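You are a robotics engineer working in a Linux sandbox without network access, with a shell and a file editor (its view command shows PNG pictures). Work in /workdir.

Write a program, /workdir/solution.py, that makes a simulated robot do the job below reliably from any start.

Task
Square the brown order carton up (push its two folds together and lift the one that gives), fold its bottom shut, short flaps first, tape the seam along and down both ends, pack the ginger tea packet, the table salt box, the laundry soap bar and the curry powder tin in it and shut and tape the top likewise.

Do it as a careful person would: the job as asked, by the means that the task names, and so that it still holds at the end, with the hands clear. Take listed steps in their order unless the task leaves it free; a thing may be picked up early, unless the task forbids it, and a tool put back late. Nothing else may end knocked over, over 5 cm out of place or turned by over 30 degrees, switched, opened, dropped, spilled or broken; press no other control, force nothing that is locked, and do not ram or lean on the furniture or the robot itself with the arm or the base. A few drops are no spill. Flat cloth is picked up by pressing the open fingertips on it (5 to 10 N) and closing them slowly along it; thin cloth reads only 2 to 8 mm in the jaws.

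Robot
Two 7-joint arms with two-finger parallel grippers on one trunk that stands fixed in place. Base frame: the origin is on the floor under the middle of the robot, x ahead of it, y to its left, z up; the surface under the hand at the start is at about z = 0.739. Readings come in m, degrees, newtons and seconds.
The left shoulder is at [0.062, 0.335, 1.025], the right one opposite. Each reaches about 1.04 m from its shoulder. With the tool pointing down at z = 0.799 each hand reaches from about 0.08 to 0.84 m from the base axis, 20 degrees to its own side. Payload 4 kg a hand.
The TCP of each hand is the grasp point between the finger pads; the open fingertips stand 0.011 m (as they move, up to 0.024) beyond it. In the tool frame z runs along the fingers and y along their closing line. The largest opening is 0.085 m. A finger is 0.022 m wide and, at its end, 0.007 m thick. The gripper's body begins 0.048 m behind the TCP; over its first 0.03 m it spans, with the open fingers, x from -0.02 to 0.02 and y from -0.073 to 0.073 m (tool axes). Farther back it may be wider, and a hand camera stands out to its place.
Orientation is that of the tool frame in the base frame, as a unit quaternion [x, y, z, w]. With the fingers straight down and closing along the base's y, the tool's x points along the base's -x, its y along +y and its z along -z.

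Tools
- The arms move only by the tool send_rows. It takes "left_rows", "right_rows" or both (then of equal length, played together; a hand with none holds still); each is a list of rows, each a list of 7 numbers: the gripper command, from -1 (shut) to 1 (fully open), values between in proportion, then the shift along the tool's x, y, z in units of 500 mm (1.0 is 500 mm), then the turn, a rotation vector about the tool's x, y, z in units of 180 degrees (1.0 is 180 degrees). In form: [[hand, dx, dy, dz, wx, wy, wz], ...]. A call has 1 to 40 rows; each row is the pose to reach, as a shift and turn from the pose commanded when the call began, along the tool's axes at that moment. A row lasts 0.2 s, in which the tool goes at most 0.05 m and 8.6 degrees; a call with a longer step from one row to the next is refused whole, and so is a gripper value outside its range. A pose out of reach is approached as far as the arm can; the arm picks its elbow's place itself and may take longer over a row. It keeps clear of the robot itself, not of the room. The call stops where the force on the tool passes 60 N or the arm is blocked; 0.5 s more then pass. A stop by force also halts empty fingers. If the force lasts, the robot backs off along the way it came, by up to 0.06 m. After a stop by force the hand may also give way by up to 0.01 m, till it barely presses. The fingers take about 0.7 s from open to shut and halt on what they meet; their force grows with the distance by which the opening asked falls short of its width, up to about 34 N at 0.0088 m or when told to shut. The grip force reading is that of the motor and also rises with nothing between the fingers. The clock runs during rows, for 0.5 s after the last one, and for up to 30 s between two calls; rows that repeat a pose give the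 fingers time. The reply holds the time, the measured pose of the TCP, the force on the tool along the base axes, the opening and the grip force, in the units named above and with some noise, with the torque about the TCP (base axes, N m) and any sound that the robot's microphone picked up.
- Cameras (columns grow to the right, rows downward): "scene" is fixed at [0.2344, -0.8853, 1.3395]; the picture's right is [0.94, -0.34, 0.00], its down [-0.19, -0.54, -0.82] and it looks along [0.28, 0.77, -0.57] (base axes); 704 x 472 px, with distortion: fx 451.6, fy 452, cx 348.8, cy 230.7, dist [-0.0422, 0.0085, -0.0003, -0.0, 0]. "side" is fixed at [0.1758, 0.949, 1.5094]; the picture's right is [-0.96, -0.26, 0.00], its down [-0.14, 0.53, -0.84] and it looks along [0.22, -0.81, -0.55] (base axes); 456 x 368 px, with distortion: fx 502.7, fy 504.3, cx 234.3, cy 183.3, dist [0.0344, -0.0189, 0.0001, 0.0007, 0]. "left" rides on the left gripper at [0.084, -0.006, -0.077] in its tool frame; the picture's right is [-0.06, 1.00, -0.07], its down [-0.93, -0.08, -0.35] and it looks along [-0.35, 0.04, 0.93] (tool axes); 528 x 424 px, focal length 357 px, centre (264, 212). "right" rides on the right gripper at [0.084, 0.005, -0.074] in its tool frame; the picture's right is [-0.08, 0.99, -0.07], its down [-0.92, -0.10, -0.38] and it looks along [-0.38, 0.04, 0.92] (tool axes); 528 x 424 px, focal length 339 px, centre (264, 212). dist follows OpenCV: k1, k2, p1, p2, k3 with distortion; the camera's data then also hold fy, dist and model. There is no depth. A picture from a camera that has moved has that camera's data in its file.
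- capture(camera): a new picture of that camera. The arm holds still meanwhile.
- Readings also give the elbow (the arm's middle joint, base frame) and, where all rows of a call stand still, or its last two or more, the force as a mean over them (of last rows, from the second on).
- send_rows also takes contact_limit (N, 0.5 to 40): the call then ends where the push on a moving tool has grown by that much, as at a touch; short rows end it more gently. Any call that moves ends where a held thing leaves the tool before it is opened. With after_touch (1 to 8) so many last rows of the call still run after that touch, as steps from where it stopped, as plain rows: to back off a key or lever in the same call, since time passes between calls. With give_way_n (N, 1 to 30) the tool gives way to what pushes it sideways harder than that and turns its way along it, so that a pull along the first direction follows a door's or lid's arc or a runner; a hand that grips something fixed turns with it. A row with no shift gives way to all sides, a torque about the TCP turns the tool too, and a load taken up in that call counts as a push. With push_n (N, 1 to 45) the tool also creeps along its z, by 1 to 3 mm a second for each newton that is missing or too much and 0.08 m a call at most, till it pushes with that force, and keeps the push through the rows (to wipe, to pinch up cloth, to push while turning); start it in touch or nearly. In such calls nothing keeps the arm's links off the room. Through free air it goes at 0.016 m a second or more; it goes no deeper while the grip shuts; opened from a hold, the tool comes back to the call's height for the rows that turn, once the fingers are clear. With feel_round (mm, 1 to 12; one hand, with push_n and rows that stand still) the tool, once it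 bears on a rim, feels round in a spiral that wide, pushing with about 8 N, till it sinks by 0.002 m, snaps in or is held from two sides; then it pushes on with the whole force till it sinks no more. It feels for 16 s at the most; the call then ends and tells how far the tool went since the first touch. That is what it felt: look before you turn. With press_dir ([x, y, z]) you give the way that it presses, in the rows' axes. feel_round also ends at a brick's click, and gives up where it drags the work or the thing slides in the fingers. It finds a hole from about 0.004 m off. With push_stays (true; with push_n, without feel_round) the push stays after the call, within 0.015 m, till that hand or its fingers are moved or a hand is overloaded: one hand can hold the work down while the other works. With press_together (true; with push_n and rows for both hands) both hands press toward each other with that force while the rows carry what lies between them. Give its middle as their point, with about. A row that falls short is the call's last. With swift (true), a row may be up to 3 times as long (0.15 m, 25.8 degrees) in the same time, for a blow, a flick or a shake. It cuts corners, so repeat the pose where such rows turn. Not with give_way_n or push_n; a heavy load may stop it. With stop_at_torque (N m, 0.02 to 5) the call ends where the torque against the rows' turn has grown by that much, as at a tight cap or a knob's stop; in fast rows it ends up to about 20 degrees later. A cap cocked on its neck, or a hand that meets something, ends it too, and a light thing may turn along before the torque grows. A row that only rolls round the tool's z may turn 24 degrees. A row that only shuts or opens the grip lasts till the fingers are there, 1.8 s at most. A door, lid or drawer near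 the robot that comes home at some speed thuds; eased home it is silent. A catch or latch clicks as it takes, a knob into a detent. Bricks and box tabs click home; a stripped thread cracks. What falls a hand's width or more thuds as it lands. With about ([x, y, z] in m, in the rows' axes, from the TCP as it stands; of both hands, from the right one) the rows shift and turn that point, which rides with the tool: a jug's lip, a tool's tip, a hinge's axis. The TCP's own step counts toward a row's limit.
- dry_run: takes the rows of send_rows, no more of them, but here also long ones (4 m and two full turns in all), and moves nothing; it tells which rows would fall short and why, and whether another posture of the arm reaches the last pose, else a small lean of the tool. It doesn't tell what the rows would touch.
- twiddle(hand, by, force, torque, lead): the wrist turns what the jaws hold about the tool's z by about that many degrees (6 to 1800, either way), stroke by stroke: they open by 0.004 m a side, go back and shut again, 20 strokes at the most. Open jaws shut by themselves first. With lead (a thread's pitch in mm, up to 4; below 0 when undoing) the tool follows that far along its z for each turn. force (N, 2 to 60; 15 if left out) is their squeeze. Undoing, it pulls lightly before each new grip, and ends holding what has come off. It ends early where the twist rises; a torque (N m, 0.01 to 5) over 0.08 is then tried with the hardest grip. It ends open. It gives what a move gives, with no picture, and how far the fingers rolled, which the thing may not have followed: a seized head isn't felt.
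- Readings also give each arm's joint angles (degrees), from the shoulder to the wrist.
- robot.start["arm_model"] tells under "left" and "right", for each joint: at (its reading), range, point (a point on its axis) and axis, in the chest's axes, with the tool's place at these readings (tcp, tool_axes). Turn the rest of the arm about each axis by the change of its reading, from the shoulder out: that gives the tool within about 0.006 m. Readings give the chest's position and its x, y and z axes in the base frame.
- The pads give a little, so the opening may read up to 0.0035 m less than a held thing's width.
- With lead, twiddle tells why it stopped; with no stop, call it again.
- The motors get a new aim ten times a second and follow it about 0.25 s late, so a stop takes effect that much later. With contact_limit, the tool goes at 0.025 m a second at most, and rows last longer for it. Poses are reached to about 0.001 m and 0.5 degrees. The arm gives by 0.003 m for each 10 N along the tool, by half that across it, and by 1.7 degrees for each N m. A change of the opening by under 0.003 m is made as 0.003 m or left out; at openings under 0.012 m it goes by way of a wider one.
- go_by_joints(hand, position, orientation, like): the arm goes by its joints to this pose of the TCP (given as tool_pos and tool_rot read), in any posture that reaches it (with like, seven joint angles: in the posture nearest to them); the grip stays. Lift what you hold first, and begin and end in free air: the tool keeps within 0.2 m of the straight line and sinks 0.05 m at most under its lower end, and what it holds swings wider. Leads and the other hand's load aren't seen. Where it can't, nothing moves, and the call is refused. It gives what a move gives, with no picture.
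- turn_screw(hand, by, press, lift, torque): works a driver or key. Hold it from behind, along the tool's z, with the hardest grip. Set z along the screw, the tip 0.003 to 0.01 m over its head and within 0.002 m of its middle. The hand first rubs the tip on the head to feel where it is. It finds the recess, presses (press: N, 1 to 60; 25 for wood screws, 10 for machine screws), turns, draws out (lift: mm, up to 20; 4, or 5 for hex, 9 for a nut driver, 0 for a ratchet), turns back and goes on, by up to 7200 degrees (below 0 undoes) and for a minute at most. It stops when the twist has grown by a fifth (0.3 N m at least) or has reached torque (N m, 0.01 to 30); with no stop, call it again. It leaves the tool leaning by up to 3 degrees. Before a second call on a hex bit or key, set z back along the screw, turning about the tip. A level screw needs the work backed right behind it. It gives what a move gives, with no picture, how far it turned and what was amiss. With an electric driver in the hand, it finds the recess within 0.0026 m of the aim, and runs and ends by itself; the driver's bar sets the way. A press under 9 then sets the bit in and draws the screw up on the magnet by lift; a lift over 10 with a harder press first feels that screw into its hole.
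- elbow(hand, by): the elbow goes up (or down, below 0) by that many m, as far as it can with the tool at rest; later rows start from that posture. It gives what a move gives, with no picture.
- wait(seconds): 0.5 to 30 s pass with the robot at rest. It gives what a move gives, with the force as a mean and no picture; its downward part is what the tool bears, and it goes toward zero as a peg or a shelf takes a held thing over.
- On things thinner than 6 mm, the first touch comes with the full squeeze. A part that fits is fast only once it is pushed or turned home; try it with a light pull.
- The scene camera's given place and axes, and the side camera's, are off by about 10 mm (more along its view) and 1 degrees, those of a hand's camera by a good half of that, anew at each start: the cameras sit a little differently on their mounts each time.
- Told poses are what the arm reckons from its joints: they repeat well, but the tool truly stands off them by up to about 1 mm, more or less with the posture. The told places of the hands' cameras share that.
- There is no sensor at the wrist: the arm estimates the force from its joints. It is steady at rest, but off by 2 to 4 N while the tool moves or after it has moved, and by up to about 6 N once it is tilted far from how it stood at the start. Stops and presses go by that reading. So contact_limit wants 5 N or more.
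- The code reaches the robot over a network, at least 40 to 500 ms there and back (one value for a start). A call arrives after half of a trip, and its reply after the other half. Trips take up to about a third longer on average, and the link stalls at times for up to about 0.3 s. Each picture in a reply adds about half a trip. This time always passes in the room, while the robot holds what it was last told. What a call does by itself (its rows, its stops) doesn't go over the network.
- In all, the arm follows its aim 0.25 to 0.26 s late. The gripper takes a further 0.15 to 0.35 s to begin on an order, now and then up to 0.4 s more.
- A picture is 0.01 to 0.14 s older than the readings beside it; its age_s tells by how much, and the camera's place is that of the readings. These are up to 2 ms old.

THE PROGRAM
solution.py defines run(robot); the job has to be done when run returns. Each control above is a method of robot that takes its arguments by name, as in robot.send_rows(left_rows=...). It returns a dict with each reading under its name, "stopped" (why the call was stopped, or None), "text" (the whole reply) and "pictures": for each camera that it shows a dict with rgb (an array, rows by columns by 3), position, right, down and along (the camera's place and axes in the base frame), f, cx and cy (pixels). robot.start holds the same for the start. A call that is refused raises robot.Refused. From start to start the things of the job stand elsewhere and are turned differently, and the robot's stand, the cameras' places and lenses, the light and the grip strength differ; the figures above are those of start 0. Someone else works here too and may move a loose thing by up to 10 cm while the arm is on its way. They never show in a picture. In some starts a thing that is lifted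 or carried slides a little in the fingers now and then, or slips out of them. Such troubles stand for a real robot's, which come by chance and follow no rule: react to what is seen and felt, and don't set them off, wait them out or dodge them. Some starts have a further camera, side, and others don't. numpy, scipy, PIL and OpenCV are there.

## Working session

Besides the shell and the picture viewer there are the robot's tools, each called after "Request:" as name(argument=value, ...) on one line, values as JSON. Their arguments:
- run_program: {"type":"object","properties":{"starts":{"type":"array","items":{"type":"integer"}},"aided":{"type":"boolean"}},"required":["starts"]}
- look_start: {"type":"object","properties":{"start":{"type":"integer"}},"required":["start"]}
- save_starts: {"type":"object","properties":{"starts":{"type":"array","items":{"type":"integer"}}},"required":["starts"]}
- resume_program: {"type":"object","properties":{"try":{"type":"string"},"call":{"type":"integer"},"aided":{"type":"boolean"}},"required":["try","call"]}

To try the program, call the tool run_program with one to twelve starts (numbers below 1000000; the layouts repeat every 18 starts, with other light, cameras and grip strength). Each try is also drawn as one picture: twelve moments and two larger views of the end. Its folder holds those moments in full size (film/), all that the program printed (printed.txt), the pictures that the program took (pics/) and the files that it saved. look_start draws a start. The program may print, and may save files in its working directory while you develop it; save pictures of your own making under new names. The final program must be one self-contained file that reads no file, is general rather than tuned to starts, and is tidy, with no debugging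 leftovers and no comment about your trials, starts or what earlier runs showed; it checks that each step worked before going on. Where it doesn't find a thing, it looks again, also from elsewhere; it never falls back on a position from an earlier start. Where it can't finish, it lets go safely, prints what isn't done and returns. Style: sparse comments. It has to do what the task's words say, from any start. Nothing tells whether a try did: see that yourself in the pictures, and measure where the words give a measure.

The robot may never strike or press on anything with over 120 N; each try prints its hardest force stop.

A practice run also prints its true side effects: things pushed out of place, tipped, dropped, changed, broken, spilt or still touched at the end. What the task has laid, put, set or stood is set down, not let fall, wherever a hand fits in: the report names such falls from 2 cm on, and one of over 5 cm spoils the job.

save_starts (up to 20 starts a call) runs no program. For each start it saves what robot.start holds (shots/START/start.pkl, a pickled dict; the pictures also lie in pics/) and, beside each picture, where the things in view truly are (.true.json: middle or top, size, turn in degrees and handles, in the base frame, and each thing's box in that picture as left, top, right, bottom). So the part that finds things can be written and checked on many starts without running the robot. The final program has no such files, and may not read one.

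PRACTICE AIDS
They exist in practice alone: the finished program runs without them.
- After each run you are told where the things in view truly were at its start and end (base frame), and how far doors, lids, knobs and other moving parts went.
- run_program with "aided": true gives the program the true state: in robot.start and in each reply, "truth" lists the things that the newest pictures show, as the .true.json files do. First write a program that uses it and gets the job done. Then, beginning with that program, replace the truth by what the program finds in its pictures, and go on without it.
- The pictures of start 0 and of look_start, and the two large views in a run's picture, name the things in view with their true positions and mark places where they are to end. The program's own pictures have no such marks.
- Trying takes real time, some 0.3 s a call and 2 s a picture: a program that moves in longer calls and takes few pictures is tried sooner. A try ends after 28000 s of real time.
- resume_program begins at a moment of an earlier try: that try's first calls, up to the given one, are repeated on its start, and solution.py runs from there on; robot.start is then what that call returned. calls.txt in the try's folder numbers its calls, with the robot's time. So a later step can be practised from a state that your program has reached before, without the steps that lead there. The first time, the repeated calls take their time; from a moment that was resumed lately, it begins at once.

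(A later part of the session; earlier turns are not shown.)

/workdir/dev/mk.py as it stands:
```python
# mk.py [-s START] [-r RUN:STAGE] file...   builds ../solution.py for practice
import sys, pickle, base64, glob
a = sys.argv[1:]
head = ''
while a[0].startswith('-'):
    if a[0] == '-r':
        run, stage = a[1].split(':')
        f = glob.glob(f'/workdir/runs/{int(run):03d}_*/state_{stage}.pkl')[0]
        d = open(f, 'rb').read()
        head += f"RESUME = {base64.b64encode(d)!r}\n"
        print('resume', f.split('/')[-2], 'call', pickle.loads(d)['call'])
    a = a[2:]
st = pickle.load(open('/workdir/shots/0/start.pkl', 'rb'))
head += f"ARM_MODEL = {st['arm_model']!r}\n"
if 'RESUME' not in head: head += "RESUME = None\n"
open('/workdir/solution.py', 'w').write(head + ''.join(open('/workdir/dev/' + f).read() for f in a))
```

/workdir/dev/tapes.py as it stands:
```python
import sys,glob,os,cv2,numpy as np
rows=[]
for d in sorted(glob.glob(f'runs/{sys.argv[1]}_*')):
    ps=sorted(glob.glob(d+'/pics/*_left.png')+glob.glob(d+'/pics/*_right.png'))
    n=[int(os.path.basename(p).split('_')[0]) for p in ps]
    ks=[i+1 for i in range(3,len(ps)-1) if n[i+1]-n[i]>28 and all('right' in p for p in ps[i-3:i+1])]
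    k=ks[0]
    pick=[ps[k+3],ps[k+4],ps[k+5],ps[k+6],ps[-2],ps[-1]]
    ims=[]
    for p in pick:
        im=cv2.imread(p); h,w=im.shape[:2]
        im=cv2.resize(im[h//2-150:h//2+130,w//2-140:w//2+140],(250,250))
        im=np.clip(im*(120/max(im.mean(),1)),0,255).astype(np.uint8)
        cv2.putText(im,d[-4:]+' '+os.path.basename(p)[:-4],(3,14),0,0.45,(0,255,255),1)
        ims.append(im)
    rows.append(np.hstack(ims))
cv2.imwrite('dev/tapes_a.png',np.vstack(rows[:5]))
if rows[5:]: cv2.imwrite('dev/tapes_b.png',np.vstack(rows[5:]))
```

```bash
cd /workdir && python3 dev/sum.py 089 | cut -c1-200 | head -30; ./mk.py -f && python3 dev/lint.py; awk 'length>128' solution.py | wc -l; cp solution.py keep/final_v4.py; rm keep/cand_v4.py; cp -r src keep/src_v4; wc solution.py; python3 dev/tapes.py 087 | head
```

```text
## 089_start3044 layout 2
[0] station [0.47 -0.04 0.768] 205 95 flat [0.558 -0.153 0.755] in the way 4
   felt 8.1 0.7 -0.1 tape _......:...:.....S| time 597s
0
 1655  9931 82684 solution.pyTraceback (most recent call last):
  File "/workdir/dev/tapes.py", line 7, in <module>
    k=ks[0]
      ~~^^^
IndexError: list index out of range
```

```bash
cd /workdir && cmp solution.py keep/final_v4.py && echo same; cat dev/tapes.py; ls -d runs/087*; ls -d runs/08[89]* runs/09* 2>/dev/null
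```

```text
same
import sys,glob,os,cv2,numpy as np
rows=[]
for d in sorted(glob.glob(f'runs/{sys.argv[1]}_*')):
    ps=sorted(glob.glob(d+'/pics/*_left.png')+glob.glob(d+'/pics/*_right.png'))
    n=[int(os.path.basename(p).split('_')[0]) for p in ps]
    ks=[i+1 for i in range(3,len(ps)-1) if n[i+1]-n[i]>28 and all('right' in p for p in ps[i-3:i+1])]
    k=ks[0]
    pick=[ps[k+3],ps[k+4],ps[k+5],ps[k+6],ps[-2],ps[-1]]
    ims=[]
    for p in pick:
        im=cv2.imread(p); h,w=im.shape[:2]
        im=cv2.resize(im[h//2-150:h//2+130,w//2-140:w//2+140],(250,250))
        im=np.clip(im*(120/max(im.mean(),1)),0,255).astype(np.uint8)
        cv2.putText(im,d[-4:]+' '+os.path.basename(p)[:-4],(3,14),0,0.45,(0,255,255),1)
        ims.append(im)
    rows.append(np.hstack(ims))
cv2.imwrite('dev/tapes_a.png',np.vstack(rows[:5]))
if rows[5:]: cv2.imwrite('dev/tapes_b.png',np.vstack(rows[5:]))
runs/087_start3044
runs/087_start3045
runs/087_start3046
runs/087_start3047
runs/087_start3048
runs/087_start3049
runs/087_start3050
runs/087_start3051
runs/087_start3052
runs/087_start3053
runs/088_start3044
runs/089_start3044
```

```bash
cd /workdir && sed -i 's/^    k=ks\[0\]/    if not ks:\n        print("no tape pictures in", d); continue\n    k=ks[0]/' dev/tapes.py
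```

```text
(no output)
```

Request:
run_program(starts=[3054,3055,3056,3057,3058,3059,3060,3061,3062,3063])

```text
start 3054: the program ran to its end; ended at 1499 s after 624 calls; force stops 0; side effects: none; picture: runs/090_start3054/film.png
truly, at the start (base frame, m): brown order carton middle [0.43, -0.141, 0.733], turned -69.0 degrees; ginger tea packet middle [0.566, 0.252, 0.749], turned -18.0 degrees; brown order carton inside top [0.389, -0.157, 0.81], turned -69.0 degrees; table salt box middle [0.403, 0.092, 0.751], turned 91.0 degrees; laundry soap bar middle [0.556, 0.138, 0.748], turned -176.0 degrees; curry powder tin middle [0.45, 0.231, 0.752], turned -64.0 degrees; brown order carton back top flap middle [0.567, -0.249, 0.742], turned to 0.0 degrees (shut 90.0, open 0.0); brown order carton back wall middle [0.484, -0.281, 0.742], turned to 178.0 degrees (shut 90.0, open 0.0); brown order carton back bottom flap middle [0.402, -0.313, 0.742], turned to 0.0 degrees (shut 90.0, open 0.0); brown order carton front top flap middle [0.513, -0.109, 0.733], turned to 0.0 degrees (shut 90.0, open 0.0); red tape gun middle [0.622, -0.465, 0.76], turned -26.0 degrees; brown order carton left top flap middle [0.498, -0.082, 0.74], turned to 0.0 degrees (shut 90.0, open 0.0); brown order carton left wall middle [0.419, -0.113, 0.74], turned to 2.0 degrees (shut 90.0, open 0.0); brown order carton front bottom flap middle [0.347, -0.173, 0.733], turned to 0.0 degrees (shut 90.0, open 0.0); brown order carton left bottom flap middle [0.34, -0.144, 0.74], turned to 0.0 degrees (shut 90.0, open 0.0); carton leaflet middle [0.826, -0.07, 0.864], turned -95.0 degrees
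truly, at the end (base frame, m): brown order carton middle [0.484, -0.031, 0.784], turned 20.0 degrees; ginger tea packet middle [0.474, -0.115, 0.756], turned -70.0 degrees; brown order carton inside top [0.51, -0.103, 0.739], turned 20.0 degrees; table salt box middle [0.473, -0.115, 0.794], turned 110.0 degrees; laundry soap bar middle [0.547, -0.089, 0.755], turned 110.0 degrees; curry powder tin middle [0.544, -0.088, 0.793], turned 21.0 degrees; brown order carton front top flap middle [0.497, -0.067, 0.834], turned to 90.3 degrees (shut 90.0, open 0.0); brown order carton back top flap middle [0.524, -0.139, 0.834], turned to 90.2 degrees (shut 90.0, open 0.0); brown order carton left top flap middle [0.446, -0.126, 0.831], turned to 90.0 degrees (shut 90.0, open 0.0); brown order carton right top flap middle [0.575, -0.08, 0.831], turned to 90.0 degrees (shut 90.0, open 0.0); brown order carton back wall middle [0.536, -0.175, 0.784], turned to 90.3 degrees (shut 90.0, open 0.0); brown order carton left wall middle [0.41, -0.139, 0.784], turned to 89.7 degrees (shut 90.0, open 0.0); brown order carton right wall middle [0.611, -0.067, 0.784], turned to 89.7 degrees (shut 90.0, open 0.0); brown order carton front bottom flap middle [0.497, -0.067, 0.733], turned to 90.0 degrees (shut 90.0, open 0.0); brown order carton left bottom flap middle [0.446, -0.126, 0.737], turned to 89.7 degrees (shut 90.0, open 0.0); brown order carton back bottom flap middle [0.524, -0.139, 0.733], turned to 90.0 degrees (shut 90.0, open 0.0)
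truly, parts that move: brown order carton back top flap turns from 90 (shut) to 0 (open) degrees: 0 at the start, -76.3 to 90.3 on the way, 90.2 at the end; brown order carton back wall turns from 90 (shut) to 0 (open) degrees: 178 at the start, 47.2 to 178 on the way, 90.3 at the end; brown order carton back bottom flap turns from 90 (shut) to 0 (open) degrees: 0 at the start, 0 to 90.3 on the way, 90 at the end; brown order carton front top flap turns from 90 (shut) to 0 (open) degrees: 0 at the start, -79.1 to 90.7 on the way, 90.3 at the end; brown order carton left top flap turns from 90 (shut) to 0 (open) degrees: 0 at the start, -1.7 to 96.9 on the way, 90 at the end; brown order carton left wall turns from 90 (shut) to 0 (open) degrees: 2 at the start, 2 to 132.8 on the way, 89.7 at the end; brown order carton front bottom flap turns from 90 (shut) to 0 (open) degrees: 0 at the start, 0 to 90.6 on the way, 90 at the end; brown order carton left bottom flap turns from 90 (shut) to 0 (open) degrees: 0 at the start, -0.2 to 93.9 on the way, 89.7 at the end
Setback: the left hand cannot get there: it found no way there; nothing moved
The carton is packed and sealed.

start 3055: the program ran to its end; ended at 1169 s after 476 calls; force stops 0; side effects: none; picture: runs/090_start3055/film.png
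truly, at the start (base frame, m): brown order carton middle [0.483, -0.032, 0.75], turned -66.0 degrees; ginger tea packet middle [0.506, 0.148, 0.766], turned -99.0 degrees; brown order carton inside top [0.442, -0.05, 0.827], turned -66.0 degrees; table salt box middle [0.392, 0.275, 0.768], turned -169.0 degrees; laundry soap bar middle [0.379, 0.134, 0.765], turned 85.0 degrees; curry powder tin middle [0.585, 0.317, 0.769], turned 80.0 degrees; brown order carton left bottom flap middle [0.393, -0.038, 0.757], turned to 0.0 degrees (shut 90.0, open 0.0); brown order carton front bottom flap middle [0.402, -0.067, 0.75], turned to 0.0 degrees (shut 90.0, open 0.0); brown order carton left wall middle [0.471, -0.004, 0.757], turned to 2.0 degrees (shut 90.0, open 0.0); brown order carton back bottom flap middle [0.462, -0.205, 0.759], turned to 0.0 degrees (shut 90.0, open 0.0); brown order carton back wall middle [0.543, -0.169, 0.759], turned to 178.0 degrees (shut 90.0, open 0.0); brown order carton left top flap middle [0.548, 0.03, 0.757], turned to 0.0 degrees (shut 90.0, open 0.0); brown order carton right bottom flap middle [0.478, -0.231, 0.753], turned to -0.0 degrees (shut 90.0, open 0.0); brown order carton front top flap middle [0.564, 0.004, 0.75], turned to 0.0 degrees (shut 90.0, open 0.0); brown order carton right wall middle [0.556, -0.196, 0.753], turned to 2.0 degrees (shut 90.0, open 0.0); brown order carton back top flap middle [0.625, -0.133, 0.759], turned to 0.0 degrees (shut 90.0, open 0.0)
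truly, at the end (base frame, m): brown order carton middle [0.461, 0.075, 0.801], turned 18.0 degrees; ginger tea packet middle [0.453, -0.011, 0.773], turned -72.0 degrees; brown order carton inside top [0.485, 0.002, 0.756], turned 18.0 degrees; table salt box middle [0.453, -0.008, 0.811], turned 108.0 degrees; laundry soap bar middle [0.524, 0.012, 0.772], turned 108.0 degrees; curry powder tin middle [0.527, 0.014, 0.81], turned 89.0 degrees; brown order carton back top flap middle [0.502, -0.033, 0.851], turned to 90.3 degrees (shut 90.0, open 0.0); brown order carton front top flap middle [0.473, 0.039, 0.851], turned to 90.3 degrees (shut 90.0, open 0.0); brown order carton right top flap middle [0.553, 0.023, 0.848], turned to 90.0 degrees (shut 90.0, open 0.0); brown order carton left top flap middle [0.422, -0.017, 0.848], turned to 90.0 degrees (shut 90.0, open 0.0); brown order carton back wall middle [0.514, -0.069, 0.801], turned to 92.2 degrees (shut 90.0, open 0.0); brown order carton left wall middle [0.386, -0.03, 0.801], turned to 87.8 degrees (shut 90.0, open 0.0); brown order carton right wall middle [0.589, 0.036, 0.801], turned to 87.8 degrees (shut 90.0, open 0.0); brown order carton back bottom flap middle [0.502, -0.033, 0.75], turned to 90.0 degrees (shut 90.0, open 0.0); brown order carton front bottom flap middle [0.473, 0.039, 0.75], turned to 90.0 degrees (shut 90.0, open 0.0); brown order carton left bottom flap middle [0.422, -0.017, 0.754], turned to 89.7 degrees (shut 90.0, open 0.0)
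truly, parts that move: brown order carton left bottom flap turns from 90 (shut) to 0 (open) degrees: 0 at the start, -0.1 to 94.4 on the way, 89.7 at the end; brown order carton front bottom flap turns from 90 (shut) to 0 (open) degrees: 0 at the start, 0 to 90.5 on the way, 90 at the end; brown order carton left wall turns from 90 (shut) to 0 (open) degrees: 2 at the start, 2 to 133.2 on the way, 87.8 at the end; brown order carton back bottom flap turns from 90 (shut) to 0 (open) degrees: 0 at the start, 0 to 90.3 on the way, 90 at the end; brown order carton back wall turns from 90 (shut) to 0 (open) degrees: 178 at the start, 46.8 to 178 on the way, 92.2 at the end; brown order carton left top flap turns from 90 (shut) to 0 (open) degrees: 0 at the start, -1.7 to 98.9 on the way, 90 at the end; brown order carton right bottom flap turns from 90 (shut) to 0 (open) degrees: -0 at the start, -0 to 95.1 on the way, 89.7 at the end; brown order carton front top flap turns from 90 (shut) to 0 (open) degrees: 0 at the start, -79.1 to 90.5 on the way, 90.3 at the end
The carton is packed and sealed.

start 3056: the program ran to its end; ended at 1336 s after 605 calls; force stops 0; side effects: none; picture: runs/090_start3056/film.png
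truly, at the start (base frame, m): brown order carton middle [0.524, -0.171, 0.737], turned -125.0 degrees; ginger tea packet middle [0.353, 0.266, 0.753], turned -102.0 degrees; brown order carton inside top [0.488, -0.146, 0.814], turned -125.0 degrees; table salt box middle [0.385, 0.049, 0.755], turned -117.0 degrees; laundry soap bar middle [0.555, 0.195, 0.752], turned -160.0 degrees; curry powder tin middle [0.498, 0.088, 0.756], turned 49.0 degrees; brown order carton back wall middle [0.438, -0.294, 0.746], turned to 178.0 degrees (shut 90.0, open 0.0); brown order carton back top flap middle [0.51, -0.345, 0.746], turned to 0.0 degrees (shut 90.0, open 0.0); brown order carton left wall middle [0.541, -0.147, 0.743], turned to 2.0 degrees (shut 90.0, open 0.0); brown order carton back bottom flap middle [0.365, -0.243, 0.746], turned to 0.0 degrees (shut 90.0, open 0.0); brown order carton right wall middle [0.42, -0.319, 0.739], turned to 2.0 degrees (shut 90.0, open 0.0); brown order carton front top flap middle [0.597, -0.222, 0.737], turned to 0.0 degrees (shut 90.0, open 0.0); brown order carton left top flap middle [0.611, -0.196, 0.743], turned to 0.0 degrees (shut 90.0, open 0.0); brown order carton front bottom flap middle [0.451, -0.12, 0.737], turned to 0.0 degrees (shut 90.0, open 0.0); brown order carton left bottom flap middle [0.472, -0.098, 0.743], turned to 0.0 degrees (shut 90.0, open 0.0); brown order carton right top flap middle [0.49, -0.367, 0.739], turned to -0.0 degrees (shut 90.0, open 0.0)
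truly, at the end (base frame, m): brown order carton middle [0.48, -0.063, 0.787], turned 15.0 degrees; ginger tea packet middle [0.465, -0.148, 0.76], turned -75.0 degrees; brown order carton inside top [0.5, -0.137, 0.743], turned 15.0 degrees; table salt box middle [0.464, -0.148, 0.798], turned 104.0 degrees; laundry soap bar middle [0.538, -0.129, 0.759], turned 105.0 degrees; curry powder tin middle [0.538, -0.127, 0.797], turned -32.0 degrees; brown order carton back top flap middle [0.51, -0.175, 0.838], turned to 90.1 degrees (shut 90.0, open 0.0); brown order carton left top flap middle [0.434, -0.155, 0.834], turned to 90.0 degrees (shut 90.0, open 0.0); brown order carton front top flap middle [0.49, -0.1, 0.838], turned to 90.3 degrees (shut 90.0, open 0.0); brown order carton right top flap middle [0.567, -0.12, 0.834], turned to 90.0 degrees (shut 90.0, open 0.0); brown order carton back wall middle [0.52, -0.212, 0.787], turned to 90.4 degrees (shut 90.0, open 0.0); brown order carton left wall middle [0.397, -0.165, 0.787], turned to 89.6 degrees (shut 90.0, open 0.0); brown order carton right wall middle [0.604, -0.11, 0.787], turned to 89.6 degrees (shut 90.0, open 0.0); brown order carton left bottom flap middle [0.434, -0.155, 0.741], turned to 89.7 degrees (shut 90.0, open 0.0); brown order carton back bottom flap middle [0.51, -0.175, 0.737], turned to 90.0 degrees (shut 90.0, open 0.0); carton leaflet middle [0.816, -0.132, 0.868], turned -66.0 degrees
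truly, parts that move: brown order carton back wall turns from 90 (shut) to 0 (open) degrees: 178 at the start, 47.5 to 178 on the way, 90.4 at the end; brown order carton back top flap turns from 90 (shut) to 0 (open) degrees: 0 at the start, -79.6 to 90.3 on the way, 90.1 at the end; brown order carton left wall turns from 90 (shut) to 0 (open) degrees: 2 at the start, 2 to 132.5 on the way, 89.6 at the end; brown order carton back bottom flap turns from 90 (shut) to 0 (open) degrees: 0 at the start, 0 to 90.3 on the way, 90 at the end; brown order carton right wall turns from 90 (shut) to 0 (open) degrees: 2 at the start, 2 to 132.5 on the way, 89.6 at the end; brown order carton front top flap turns from 90 (shut) to 0 (open) degrees: 0 at the start, -78.3 to 90.6 on the way, 90.3 at the end; brown order carton left top flap turns from 90 (shut) to 0 (open) degrees: 0 at the start, -1.5 to 95.8 on the way, 90 at the end; brown order carton front bottom flap turns from 90 (shut) to 0 (open) degrees: 0 at the start, 0 to 90.6 on the way, 90 at the end
Setback: the left hand lost what it held
Setback: the left hand lost what it held
The carton is packed and sealed.

start 3057: the program ran to its end; ended at 1352 s after 546 calls; force stops 0; side effects: none; picture: runs/090_start3057/film.png
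truly, at the start (base frame, m): brown order carton middle [0.342, -0.182, 0.741], turned -86.0 degrees; ginger tea packet middle [0.374, 0.031, 0.757], turned -156.0 degrees; brown order carton inside top [0.298, -0.185, 0.817], turned -86.0 degrees; table salt box middle [0.616, 0.056, 0.759], turned -158.0 degrees; laundry soap bar middle [0.609, -0.103, 0.756], turned 138.0 degrees; curry powder tin middle [0.531, 0.152, 0.76], turned 163.0 degrees; carton leaflet middle [0.774, -0.296, 0.872], turned -107.0 degrees; brown order carton back top flap middle [0.441, -0.326, 0.75], turned to 0.0 degrees (shut 90.0, open 0.0); brown order carton right top flap middle [0.439, -0.356, 0.743], turned to -0.0 degrees (shut 90.0, open 0.0); brown order carton back wall middle [0.353, -0.332, 0.75], turned to 178.0 degrees (shut 90.0, open 0.0); brown order carton right wall middle [0.355, -0.362, 0.743], turned to 2.0 degrees (shut 90.0, open 0.0); brown order carton front top flap middle [0.431, -0.176, 0.741], turned to 0.0 degrees (shut 90.0, open 0.0); brown order carton left top flap middle [0.425, -0.147, 0.747], turned to 0.0 degrees (shut 90.0, open 0.0); brown order carton left wall middle [0.34, -0.152, 0.747], turned to 2.0 degrees (shut 90.0, open 0.0); brown order carton back bottom flap middle [0.264, -0.338, 0.75], turned to 0.0 degrees (shut 90.0, open 0.0); brown order carton right bottom flap middle [0.27, -0.368, 0.743], turned to -0.0 degrees (shut 90.0, open 0.0)
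truly, at the end (base frame, m): brown order carton middle [0.489, -0.096, 0.791], turned 13.0 degrees; ginger tea packet middle [0.473, -0.18, 0.764], turned 103.0 degrees; brown order carton inside top [0.507, -0.171, 0.747], turned 13.0 degrees; table salt box middle [0.472, -0.179, 0.802], turned -77.0 degrees; laundry soap bar middle [0.546, -0.163, 0.763], turned 104.0 degrees; curry powder tin middle [0.547, -0.164, 0.801], turned -154.0 degrees; brown order carton front top flap middle [0.498, -0.133, 0.842], turned to 90.3 degrees (shut 90.0, open 0.0); brown order carton back top flap middle [0.52, -0.207, 0.842], turned to 90.2 degrees (shut 90.0, open 0.0); brown order carton left top flap middle [0.442, -0.185, 0.838], turned to 90.0 degrees (shut 90.0, open 0.0); brown order carton right top flap middle [0.576, -0.156, 0.838], turned to 90.0 degrees (shut 90.0, open 0.0); brown order carton back wall middle [0.529, -0.244, 0.791], turned to 92.0 degrees (shut 90.0, open 0.0); brown order carton left wall middle [0.405, -0.195, 0.791], turned to 88.0 degrees (shut 90.0, open 0.0); brown order carton right wall middle [0.613, -0.146, 0.791], turned to 88.0 degrees (shut 90.0, open 0.0); brown order carton left bottom flap middle [0.442, -0.185, 0.744], turned to 89.7 degrees (shut 90.0, open 0.0); brown order carton back bottom flap middle [0.52, -0.207, 0.741], turned to 90.0 degrees (shut 90.0, open 0.0); brown order carton front bottom flap middle [0.498, -0.133, 0.741], turned to 90.0 degrees (shut 90.0, open 0.0)
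truly, parts that move: brown order carton back top flap turns from 90 (shut) to 0 (open) degrees: 0 at the start, -78 to 90.3 on the way, 90.2 at the end; brown order carton right top flap turns from 90 (shut) to 0 (open) degrees: -0 at the start, -1.5 to 94.9 on the way, 90 at the end; brown order carton back wall turns from 90 (shut) to 0 (open) degrees: 178 at the start, 46.6 to 178 on the way, 92 at the end; brown order carton right wall turns from 90 (shut) to 0 (open) degrees: 2 at the start, 2 to 133.4 on the way, 88 at the end; brown order carton front top flap turns from 90 (shut) to 0 (open) degrees: 0 at the start, -79 to 90.5 on the way, 90.3 at the end; brown order carton left top flap turns from 90 (shut) to 0 (open) degrees: 0 at the start, -1.5 to 95.4 on the way, 90 at the end; brown order carton left wall turns from 90 (shut) to 0 (open) degrees: 2 at the start, 2 to 133.4 on the way, 88 at the end; brown order carton back bottom flap turns from 90 (shut) to 0 (open) degrees: 0 at the start, 0 to 90.3 on the way, 90 at the end
Setback: the left hand lost what it held
The carton is packed and sealed.

start 3058: the program ran to its end; ended at 1358 s after 608 calls; force stops 0; side effects: none; picture: runs/090_start3058/film.png
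truly, at the start (base frame, m): ginger tea packet middle [0.683, 0.081, 0.749], turned 164.0 degrees; brown order carton inside top [0.597, -0.156, 0.809], turned -130.0 degrees; table salt box middle [0.388, -0.147, 0.751], turned -46.0 degrees; laundry soap bar middle [0.422, 0.041, 0.748], turned -45.0 degrees; curry powder tin middle [0.763, -0.014, 0.752], turned 151.0 degrees; brown order carton left bottom flap middle [0.585, -0.107, 0.739], turned to 0.0 degrees (shut 90.0, open 0.0); brown order carton back wall middle [0.535, -0.3, 0.742], turned to 178.0 degrees (shut 90.0, open 0.0); brown order carton right wall middle [0.516, -0.323, 0.735], turned to 2.0 degrees (shut 90.0, open 0.0); brown order carton back bottom flap middle [0.467, -0.243, 0.742], turned to 0.0 degrees (shut 90.0, open 0.0); brown order carton right bottom flap middle [0.451, -0.269, 0.735], turned to -0.0 degrees (shut 90.0, open 0.0); brown order carton front bottom flap middle [0.563, -0.128, 0.733], turned to 0.0 degrees (shut 90.0, open 0.0); brown order carton right top flap middle [0.581, -0.377, 0.735], turned to -0.0 degrees (shut 90.0, open 0.0); brown order carton back top flap middle [0.603, -0.357, 0.742], turned to 0.0 degrees (shut 90.0, open 0.0); brown order carton left wall middle [0.65, -0.161, 0.739], turned to 2.0 degrees (shut 90.0, open 0.0); brown order carton front top flap middle [0.699, -0.241, 0.733], turned to 0.0 degrees (shut 90.0, open 0.0); brown order carton left top flap middle [0.716, -0.216, 0.739], turned to 0.0 degrees (shut 90.0, open 0.0)
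truly, at the end (base frame, m): brown order carton middle [0.493, -0.093, 0.783], turned 12.0 degrees; ginger tea packet middle [0.476, -0.176, 0.756], turned 103.0 degrees; brown order carton inside top [0.509, -0.168, 0.739], turned 12.0 degrees; table salt box middle [0.475, -0.176, 0.794], turned -77.0 degrees; laundry soap bar middle [0.549, -0.16, 0.755], turned -77.0 degrees; curry powder tin middle [0.55, -0.158, 0.793], turned -125.0 degrees; brown order carton front top flap middle [0.501, -0.13, 0.834], turned to 90.3 degrees (shut 90.0, open 0.0); brown order carton back top flap middle [0.522, -0.204, 0.834], turned to 90.2 degrees (shut 90.0, open 0.0); brown order carton left top flap middle [0.444, -0.181, 0.83], turned to 90.0 degrees (shut 90.0, open 0.0); brown order carton right top flap middle [0.579, -0.154, 0.83], turned to 90.0 degrees (shut 90.0, open 0.0); brown order carton back wall middle [0.531, -0.242, 0.783], turned to 91.9 degrees (shut 90.0, open 0.0); brown order carton left wall middle [0.407, -0.191, 0.783], turned to 88.1 degrees (shut 90.0, open 0.0); brown order carton right wall middle [0.616, -0.144, 0.783], turned to 88.1 degrees (shut 90.0, open 0.0); brown order carton left bottom flap middle [0.444, -0.181, 0.736], turned to 89.7 degrees (shut 90.0, open 0.0); brown order carton front bottom flap middle [0.501, -0.13, 0.733], turned to 90.0 degrees (shut 90.0, open 0.0); brown order carton back bottom flap middle [0.522, -0.204, 0.733], turned to 90.0 degrees (shut 90.0, open 0.0)
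truly, parts that move: brown order carton left bottom flap turns from 90 (shut) to 0 (open) degrees: 0 at the start, -0.1 to 94.6 on the way, 89.7 at the end; brown order carton back wall turns from 90 (shut) to 0 (open) degrees: 178 at the start, 47.9 to 178 on the way, 91.9 at the end; brown order carton right wall turns from 90 (shut) to 0 (open) degrees: 2 at the start, 2 to 132.1 on the way, 88.1 at the end; brown order carton back bottom flap turns from 90 (shut) to 0 (open) degrees: 0 at the start, -0.8 to 90.3 on the way, 90 at the end; brown order carton right bottom flap turns from 90 (shut) to 0 (open) degrees: -0 at the start, -0 to 95.9 on the way, 89.7 at the end; brown order carton front bottom flap turns from 90 (shut) to 0 (open) degrees: 0 at the start, 0 to 90.5 on the way, 90 at the end; brown order carton right top flap turns from 90 (shut) to 0 (open) degrees: -0 at the start, -1.8 to 95.8 on the way, 90 at the end; brown order carton back top flap turns from 90 (shut) to 0 (open) degrees: 0 at the start, -78.5 to 90.3 on the way, 90.2 at the end
Setback: the right hand lost what it held
The carton is packed and sealed.

start 3059: the program ran to its end; ended at 624 s after 278 calls; force stops 0; side effects: none; picture: runs/090_start3059/film.png
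truly, at the start (base frame, m): brown order carton middle [0.515, 0.007, 0.746], turned -71.0 degrees; ginger tea packet middle [0.343, 0.229, 0.762], turned 49.0 degrees; brown order carton inside top [0.473, -0.008, 0.822], turned -71.0 degrees; table salt box middle [0.285, 0.405, 0.764], turned -116.0 degrees; laundry soap bar middle [0.591, 0.37, 0.761], turned 117.0 degrees; curry powder tin middle [0.476, 0.312, 0.765], turned -131.0 degrees; brown order carton back bottom flap middle [0.48, -0.164, 0.755], turned to 0.0 degrees (shut 90.0, open 0.0); brown order carton front bottom flap middle [0.431, -0.023, 0.746], turned to 0.0 degrees (shut 90.0, open 0.0); brown order carton left bottom flap middle [0.425, 0.007, 0.752], turned to 0.0 degrees (shut 90.0, open 0.0); brown order carton back wall middle [0.564, -0.135, 0.755], turned to 178.0 degrees (shut 90.0, open 0.0); brown order carton left wall middle [0.505, 0.035, 0.752], turned to 2.0 degrees (shut 90.0, open 0.0); brown order carton back top flap middle [0.648, -0.106, 0.755], turned to 0.0 degrees (shut 90.0, open 0.0); brown order carton left top flap middle [0.585, 0.063, 0.752], turned to 0.0 degrees (shut 90.0, open 0.0); brown order carton front top flap middle [0.599, 0.036, 0.746], turned to 0.0 degrees (shut 90.0, open 0.0)
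truly, at the end (base frame, m): brown order carton middle [0.515, 0.007, 0.746], turned -71.0 degrees; ginger tea packet middle [0.343, 0.229, 0.762], turned 49.0 degrees; brown order carton inside top [0.473, -0.008, 0.822], turned -71.0 degrees; table salt box middle [0.285, 0.405, 0.764], turned -116.0 degrees; laundry soap bar middle [0.591, 0.37, 0.761], turned 117.0 degrees; curry powder tin middle [0.476, 0.312, 0.765], turned -131.0 degrees
truly, parts that move: brown order carton back bottom flap turns from 90 (shut) to 0 (open) degrees: 0 at the start, 0 to 0 on the way, 0 at the end; brown order carton front bottom flap turns from 90 (shut) to 0 (open) degrees: 0 at the start, 0 to 0 on the way, 0 at the end; brown order carton left bottom flap turns from 90 (shut) to 0 (open) degrees: 0 at the start, 0 to 0 on the way, 0 at the end; brown order carton back wall turns from 90 (shut) to 0 (open) degrees: 178 at the start, 178 to 178 on the way, 178 at the end; brown order carton left wall turns from 90 (shut) to 0 (open) degrees: 2 at the start, 2 to 2 on the way, 2 at the end; brown order carton back top flap turns from 90 (shut) to 0 (open) degrees: 0 at the start, 0 to 0 on the way, 0 at the end; brown order carton left top flap turns from 90 (shut) to 0 (open) degrees: 0 at the start, 0 to 0 on the way, 0 at the end; brown order carton front top flap turns from 90 (shut) to 0 (open) degrees: 0 at the start, 0 to 0 on the way, 0 at the end
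Setback: the left hand cannot get there: it found no way there; nothing moved
Setback: the left hand cannot get there: it found no way there; nothing moved
Setback: the left hand cannot get there: it found no way there; nothing moved
Setback: the left hand cannot get there: it found no way there; nothing moved
Setback: the left hand cannot get there: it found no way there; nothing moved
Could not find the things (trying again did not help). Not done: find the things, move the goods aside, draw the carton in, square the carton up, turn it bottom up, line it up, shut and tape the bottom, put the tape gun aside, turn it upright, line it up again, spread the top flaps, pack the goods, shut and tape the top, put the tape gun back.

start 3060: the program ran to its end; ended at 1413 s after 616 calls; force stops 0; side effects: none; picture: runs/090_start3060/film.png
truly, at the start (base frame, m): brown order carton middle [0.46, -0.254, 0.74], turned -91.0 degrees; ginger tea packet middle [0.32, 0.086, 0.757], turned -19.0 degrees; brown order carton inside top [0.416, -0.253, 0.817], turned -91.0 degrees; table salt box middle [0.578, 0.218, 0.759], turned 7.0 degrees; laundry soap bar middle [0.47, -0.008, 0.756], turned -162.0 degrees; curry powder tin middle [0.416, 0.238, 0.76], turned 12.0 degrees; brown order carton back wall middle [0.456, -0.404, 0.75], turned to 178.0 degrees (shut 90.0, open 0.0); brown order carton back top flap middle [0.545, -0.407, 0.75], turned to 0.0 degrees (shut 90.0, open 0.0); brown order carton back bottom flap middle [0.367, -0.402, 0.75], turned to 0.0 degrees (shut 90.0, open 0.0); brown order carton front top flap middle [0.549, -0.257, 0.74], turned to 0.0 degrees (shut 90.0, open 0.0); brown order carton left wall middle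 [0.461, -0.224, 0.747], turned to 2.0 degrees (shut 90.0, open 0.0); brown order carton left top flap middle [0.546, -0.226, 0.747], turned to 0.0 degrees (shut 90.0, open 0.0); red tape gun middle [0.467, -0.606, 0.768], turned 53.0 degrees; brown order carton front bottom flap middle [0.371, -0.252, 0.74], turned to 0.0 degrees (shut 90.0, open 0.0); brown order carton left bottom flap middle [0.376, -0.222, 0.747], turned to 0.0 degrees (shut 90.0, open 0.0); carton leaflet middle [0.779, -0.226, 0.871], turned -85.0 degrees
truly, at the end (base frame, m): brown order carton middle [0.477, -0.073, 0.791], turned 13.0 degrees; ginger tea packet middle [0.459, -0.159, 0.804], turned -77.0 degrees; brown order carton inside top [0.495, -0.148, 0.746], turned 13.0 degrees; table salt box middle [0.461, -0.157, 0.766], turned -76.0 degrees; laundry soap bar middle [0.533, -0.14, 0.763], turned 104.0 degrees; brown order carton front top flap middle [0.486, -0.11, 0.842], turned to 90.3 degrees (shut 90.0, open 0.0); brown order carton back top flap middle [0.506, -0.185, 0.842], turned to 90.2 degrees (shut 90.0, open 0.0); brown order carton left top flap middle [0.429, -0.163, 0.838], turned to 90.0 degrees (shut 90.0, open 0.0); brown order carton right top flap middle [0.563, -0.132, 0.838], turned to 90.0 degrees (shut 90.0, open 0.0); brown order carton back wall middle [0.515, -0.222, 0.791], turned to 91.1 degrees (shut 90.0, open 0.0); brown order carton left wall middle [0.392, -0.172, 0.791], turned to 88.9 degrees (shut 90.0, open 0.0); brown order carton right wall middle [0.6, -0.123, 0.791], turned to 88.9 degrees (shut 90.0, open 0.0); brown order carton left bottom flap middle [0.429, -0.163, 0.744], turned to 89.7 degrees (shut 90.0, open 0.0); brown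 order carton front bottom flap middle [0.486, -0.11, 0.74], turned to 90.0 degrees (shut 90.0, open 0.0); brown order carton back bottom flap middle [0.506, -0.185, 0.74], turned to 90.0 degrees (shut 90.0, open 0.0); red tape gun middle [0.468, -0.605, 0.768], turned 54.0 degrees
truly, parts that move: brown order carton back wall turns from 90 (shut) to 0 (open) degrees: 178 at the start, 46.1 to 178 on the way, 91.1 at the end; brown order carton back top flap turns from 90 (shut) to 0 (open) degrees: 0 at the start, -79.2 to 90.3 on the way, 90.2 at the end; brown order carton back bottom flap turns from 90 (shut) to 0 (open) degrees: 0 at the start, 0 to 90.3 on the way, 90 at the end; brown order carton front top flap turns from 90 (shut) to 0 (open) degrees: 0 at the start, -79.6 to 90.6 on the way, 90.3 at the end; brown order carton left wall turns from 90 (shut) to 0 (open) degrees: 2 at the start, 2 to 133.9 on the way, 88.9 at the end; brown order carton left top flap turns from 90 (shut) to 0 (open) degrees: 0 at the start, -1.5 to 96.5 on the way, 90 at the end; brown order carton front bottom flap turns from 90 (shut) to 0 (open) degrees: 0 at the start, 0 to 90.5 on the way, 90 at the end; brown order carton left bottom flap turns from 90 (shut) to 0 (open) degrees: 0 at the start, -0.9 to 94.2 on the way, 89.7 at the end
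Setback: something is in the way of the laundry soap bar
Setback: the right hand lost what it held
The carton is packed and sealed.

start 3061: the program ran to its end; ended at 1237 s after 529 calls; force stops 0; side effects: none; picture: runs/090_start3061/film.png
truly, at the start (base frame, m): brown order carton middle [0.392, -0.12, 0.741], turned -107.0 degrees; ginger tea packet middle [0.412, 0.117, 0.757], turned 32.0 degrees; brown order carton inside top [0.35, -0.107, 0.818], turned -107.0 degrees; table salt box middle [0.573, 0.208, 0.759], turned 16.0 degrees; laundry soap bar middle [0.558, 0.103, 0.756], turned -152.0 degrees; curry powder tin middle [0.43, 0.287, 0.76], turned 84.0 degrees; brown order carton back top flap middle [0.434, -0.289, 0.75], turned to 0.0 degrees (shut 90.0, open 0.0); brown order carton back wall middle [0.349, -0.263, 0.75], turned to 178.0 degrees (shut 90.0, open 0.0); brown order carton front top flap middle [0.477, -0.145, 0.741], turned to 0.0 degrees (shut 90.0, open 0.0); brown order carton left top flap middle [0.482, -0.116, 0.747], turned to 0.0 degrees (shut 90.0, open 0.0); brown order carton left wall middle [0.401, -0.091, 0.747], turned to 2.0 degrees (shut 90.0, open 0.0); brown order carton back bottom flap middle [0.264, -0.237, 0.75], turned to 0.0 degrees (shut 90.0, open 0.0); brown order carton left bottom flap middle [0.32, -0.066, 0.747], turned to 0.0 degrees (shut 90.0, open 0.0); brown order carton front bottom flap middle [0.307, -0.094, 0.741], turned to 0.0 degrees (shut 90.0, open 0.0); carton leaflet middle [0.731, -0.244, 0.872], turned -85.0 degrees
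truly, at the end (base frame, m): brown order carton middle [0.404, -0.064, 0.791], turned 24.0 degrees; ginger tea packet middle [0.402, -0.15, 0.764], turned -66.0 degrees; brown order carton inside top [0.435, -0.134, 0.747], turned 24.0 degrees; table salt box middle [0.402, -0.152, 0.802], turned -66.0 degrees; laundry soap bar middle [0.471, -0.12, 0.763], turned 114.0 degrees; curry powder tin middle [0.472, -0.12, 0.801], turned -2.0 degrees; brown order carton back top flap middle [0.452, -0.169, 0.842], turned to 90.2 degrees (shut 90.0, open 0.0); brown order carton right top flap middle [0.499, -0.106, 0.838], turned to 90.0 degrees (shut 90.0, open 0.0); brown order carton front top flap middle [0.42, -0.099, 0.842], turned to 90.3 degrees (shut 90.0, open 0.0); brown order carton left top flap middle [0.373, -0.161, 0.838], turned to 90.0 degrees (shut 90.0, open 0.0); brown order carton back wall middle [0.467, -0.204, 0.791], turned to 90.4 degrees (shut 90.0, open 0.0); brown order carton right wall middle [0.534, -0.091, 0.791], turned to 89.6 degrees (shut 90.0, open 0.0); brown order carton left wall middle [0.338, -0.177, 0.791], turned to 89.6 degrees (shut 90.0, open 0.0); brown order carton back bottom flap middle [0.452, -0.169, 0.741], turned to 90.0 degrees (shut 90.0, open 0.0); brown order carton left bottom flap middle [0.373, -0.161, 0.745], turned to 89.7 degrees (shut 90.0, open 0.0); brown order carton front bottom flap middle [0.42, -0.099, 0.741], turned to 90.0 degrees (shut 90.0, open 0.0)
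truly, parts that move: brown order carton back top flap turns from 90 (shut) to 0 (open) degrees: 0 at the start, -79.9 to 90.3 on the way, 90.2 at the end; brown order carton back wall turns from 90 (shut) to 0 (open) degrees: 178 at the start, 45 to 178 on the way, 90.4 at the end; brown order carton front top flap turns from 90 (shut) to 0 (open) degrees: 0 at the start, -77.7 to 90.6 on the way, 90.3 at the end; brown order carton left top flap turns from 90 (shut) to 0 (open) degrees: 0 at the start, -1.4 to 95 on the way, 90 at the end; brown order carton left wall turns from 90 (shut) to 0 (open) degrees: 2 at the start, 2 to 135 on the way, 89.6 at the end; brown order carton back bottom flap turns from 90 (shut) to 0 (open) degrees: 0 at the start, 0 to 90.3 on the way, 90 at the end; brown order carton left bottom flap turns from 90 (shut) to 0 (open) degrees: 0 at the start, -0.3 to 94.5 on the way, 89.7 at the end; brown order carton front bottom flap turns from 90 (shut) to 0 (open) degrees: 0 at the start, -0.6 to 90.6 on the way, 90 at the end
The carton is packed and sealed.

start 3062: the program ran to its end; ended at 1356 s after 513 calls; force stops 0; side effects: none; picture: runs/090_start3062/film.png
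truly, at the start (base frame, m): brown order carton middle [0.592, -0.087, 0.751], turned -118.0 degrees; ginger tea packet middle [0.43, 0.049, 0.767], turned -110.0 degrees; brown order carton inside top [0.553, -0.066, 0.827], turned -118.0 degrees; table salt box middle [0.373, 0.182, 0.769], turned 155.0 degrees; laundry soap bar middle [0.647, 0.214, 0.766], turned -98.0 degrees; curry powder tin middle [0.601, 0.062, 0.77], turned 140.0 degrees; brown order carton back wall middle [0.523, -0.219, 0.76], turned to 178.0 degrees (shut 90.0, open 0.0); brown order carton right wall middle [0.509, -0.246, 0.753], turned to 2.0 degrees (shut 90.0, open 0.0); brown order carton back bottom flap middle [0.444, -0.178, 0.76], turned to 0.0 degrees (shut 90.0, open 0.0); brown order carton right bottom flap middle [0.433, -0.207, 0.753], turned to -0.0 degrees (shut 90.0, open 0.0); brown order carton back top flap middle [0.601, -0.261, 0.76], turned to 0.0 degrees (shut 90.0, open 0.0); brown order carton right top flap middle [0.584, -0.285, 0.753], turned to -0.0 degrees (shut 90.0, open 0.0); brown order carton front bottom flap middle [0.513, -0.045, 0.751], turned to 0.0 degrees (shut 90.0, open 0.0); brown order carton left wall middle [0.606, -0.06, 0.757], turned to 2.0 degrees (shut 90.0, open 0.0); red tape gun middle [0.642, -0.433, 0.778], turned 77.0 degrees; brown order carton left bottom flap middle [0.531, -0.021, 0.757], turned to 0.0 degrees (shut 90.0, open 0.0)
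truly, at the end (base frame, m): brown order carton middle [0.435, 0.03, 0.801], turned 25.0 degrees; ginger tea packet middle [0.431, -0.055, 0.814], turned -65.0 degrees; brown order carton inside top [0.467, -0.04, 0.757], turned 25.0 degrees; table salt box middle [0.434, -0.058, 0.776], turned 115.0 degrees; laundry soap bar middle [0.502, -0.025, 0.773], turned -66.0 degrees; curry powder tin middle [0.503, -0.025, 0.811], turned 121.0 degrees; brown order carton front top flap middle [0.451, -0.005, 0.852], turned to 90.3 degrees (shut 90.0, open 0.0); brown order carton back top flap middle [0.483, -0.075, 0.852], turned to 90.1 degrees (shut 90.0, open 0.0); brown order carton left top flap middle [0.405, -0.069, 0.848], turned to 90.0 degrees (shut 90.0, open 0.0); brown order carton right top flap middle [0.53, -0.011, 0.848], turned to 90.0 degrees (shut 90.0, open 0.0); brown order carton back wall middle [0.499, -0.11, 0.801], turned to 89.9 degrees (shut 90.0, open 0.0); brown order carton left wall middle [0.37, -0.085, 0.801], turned to 90.1 degrees (shut 90.0, open 0.0); brown order carton right wall middle [0.564, 0.005, 0.801], turned to 90.1 degrees (shut 90.0, open 0.0); brown order carton front bottom flap middle [0.451, -0.005, 0.751], turned to 90.0 degrees (shut 90.0, open 0.0); brown order carton left bottom flap middle [0.405, -0.069, 0.754], turned to 89.7 degrees (shut 90.0, open 0.0); brown order carton back bottom flap middle [0.483, -0.075, 0.751], turned to 90.0 degrees (shut 90.0, open 0.0)
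truly, parts that move: brown order carton back wall turns from 90 (shut) to 0 (open) degrees: 178 at the start, 47 to 178 on the way, 89.9 at the end; brown order carton right wall turns from 90 (shut) to 0 (open) degrees: 2 at the start, 2 to 133 on the way, 90.1 at the end; brown order carton back bottom flap turns from 90 (shut) to 0 (open) degrees: 0 at the start, 0 to 90.3 on the way, 90 at the end; brown order carton right bottom flap turns from 90 (shut) to 0 (open) degrees: -0 at the start, -0.1 to 95 on the way, 89.7 at the end; brown order carton back top flap turns from 90 (shut) to 0 (open) degrees: 0 at the start, -79.8 to 90.3 on the way, 90.1 at the end; brown order carton right top flap turns from 90 (shut) to 0 (open) degrees: -0 at the start, -1.6 to 95.3 on the way, 90 at the end; brown order carton front bottom flap turns from 90 (shut) to 0 (open) degrees: 0 at the start, 0 to 90.6 on the way, 90 at the end; brown order carton left wall turns from 90 (shut) to 0 (open) degrees: 2 at the start, 2 to 133 on the way, 90.1 at the end
The carton is packed and sealed.

start 3063: the program ran to its end; ended at 1407 s after 668 calls; force stops 0; side effects: none; picture: runs/090_start3063/film.png
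truly, at the start (base frame, m): brown order carton middle [0.518, -0.25, 0.736], turned -60.0 degrees; ginger tea packet middle [0.63, -0.049, 0.752], turned -38.0 degrees; brown order carton inside top [0.48, -0.272, 0.813], turned -60.0 degrees; table salt box middle [0.438, -0.014, 0.754], turned 134.0 degrees; laundry soap bar middle [0.71, 0.183, 0.751], turned -52.0 degrees; curry powder tin middle [0.564, 0.078, 0.755], turned -47.0 degrees; brown order carton back bottom flap middle [0.517, -0.424, 0.745], turned to 0.0 degrees (shut 90.0, open 0.0); brown order carton right bottom flap middle [0.536, -0.448, 0.739], turned to -0.0 degrees (shut 90.0, open 0.0); brown order carton back wall middle [0.594, -0.379, 0.745], turned to 178.0 degrees (shut 90.0, open 0.0); brown order carton front bottom flap middle [0.442, -0.295, 0.736], turned to 0.0 degrees (shut 90.0, open 0.0); brown order carton left bottom flap middle [0.43, -0.267, 0.742], turned to 0.0 degrees (shut 90.0, open 0.0); brown order carton back top flap middle [0.671, -0.335, 0.745], turned to 0.0 degrees (shut 90.0, open 0.0); brown order carton left wall middle [0.503, -0.224, 0.742], turned to 2.0 degrees (shut 90.0, open 0.0); red tape gun middle [0.648, -0.617, 0.763], turned 16.0 degrees; brown order carton front top flap middle [0.595, -0.205, 0.736], turned to 0.0 degrees (shut 90.0, open 0.0); brown order carton left top flap middle [0.577, -0.181, 0.742], turned to 0.0 degrees (shut 90.0, open 0.0)
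truly, at the end (base frame, m): brown order carton middle [0.48, -0.063, 0.787], turned 15.0 degrees; ginger tea packet middle [0.463, -0.148, 0.759], turned -75.0 degrees; brown order carton inside top [0.499, -0.138, 0.742], turned 15.0 degrees; table salt box middle [0.463, -0.148, 0.797], turned 104.0 degrees; laundry soap bar middle [0.537, -0.129, 0.758], turned -76.0 degrees; curry powder tin middle [0.538, -0.131, 0.796], turned -122.0 degrees
truly, parts that move: brown order carton back bottom flap turns from 90 (shut) to 0 (open) degrees: 0 at the start, 0 to 90.3 on the way, 90 at the end; brown order carton right bottom flap turns from 90 (shut) to 0 (open) degrees: -0 at the start, -0.2 to 95.1 on the way, 89.7 at the end; brown order carton back wall turns from 90 (shut) to 0 (open) degrees: 178 at the start, 46.9 to 178 on the way, 90.4 at the end; brown order carton front bottom flap turns from 90 (shut) to 0 (open) degrees: 0 at the start, 0 to 90.6 on the way, 90 at the end; brown order carton left bottom flap turns from 90 (shut) to 0 (open) degrees: 0 at the start, -0.1 to 94.1 on the way, 89.7 at the end; brown order carton back top flap turns from 90 (shut) to 0 (open) degrees: 0 at the start, -79.8 to 90.3 on the way, 90.3 at the end; brown order carton left wall turns from 90 (shut) to 0 (open) degrees: 2 at the start, 2 to 133.1 on the way, 89.6 at the end; brown order carton front top flap turns from 90 (shut) to 0 (open) degrees: 0 at the start, -78.7 to 90.7 on the way, 90.3 at the end
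Setback: the right hand lost what it held
Setback: the red tape gun is not to be seen
Setback: the red tape gun is not to be seen
Setback: the red tape gun is not to be seen
Setback: the red tape gun is not to be seen
Setback: the red tape gun is not to be seen
Could not put the tape gun back (trying again did not help). Not done: put the tape gun back.
```

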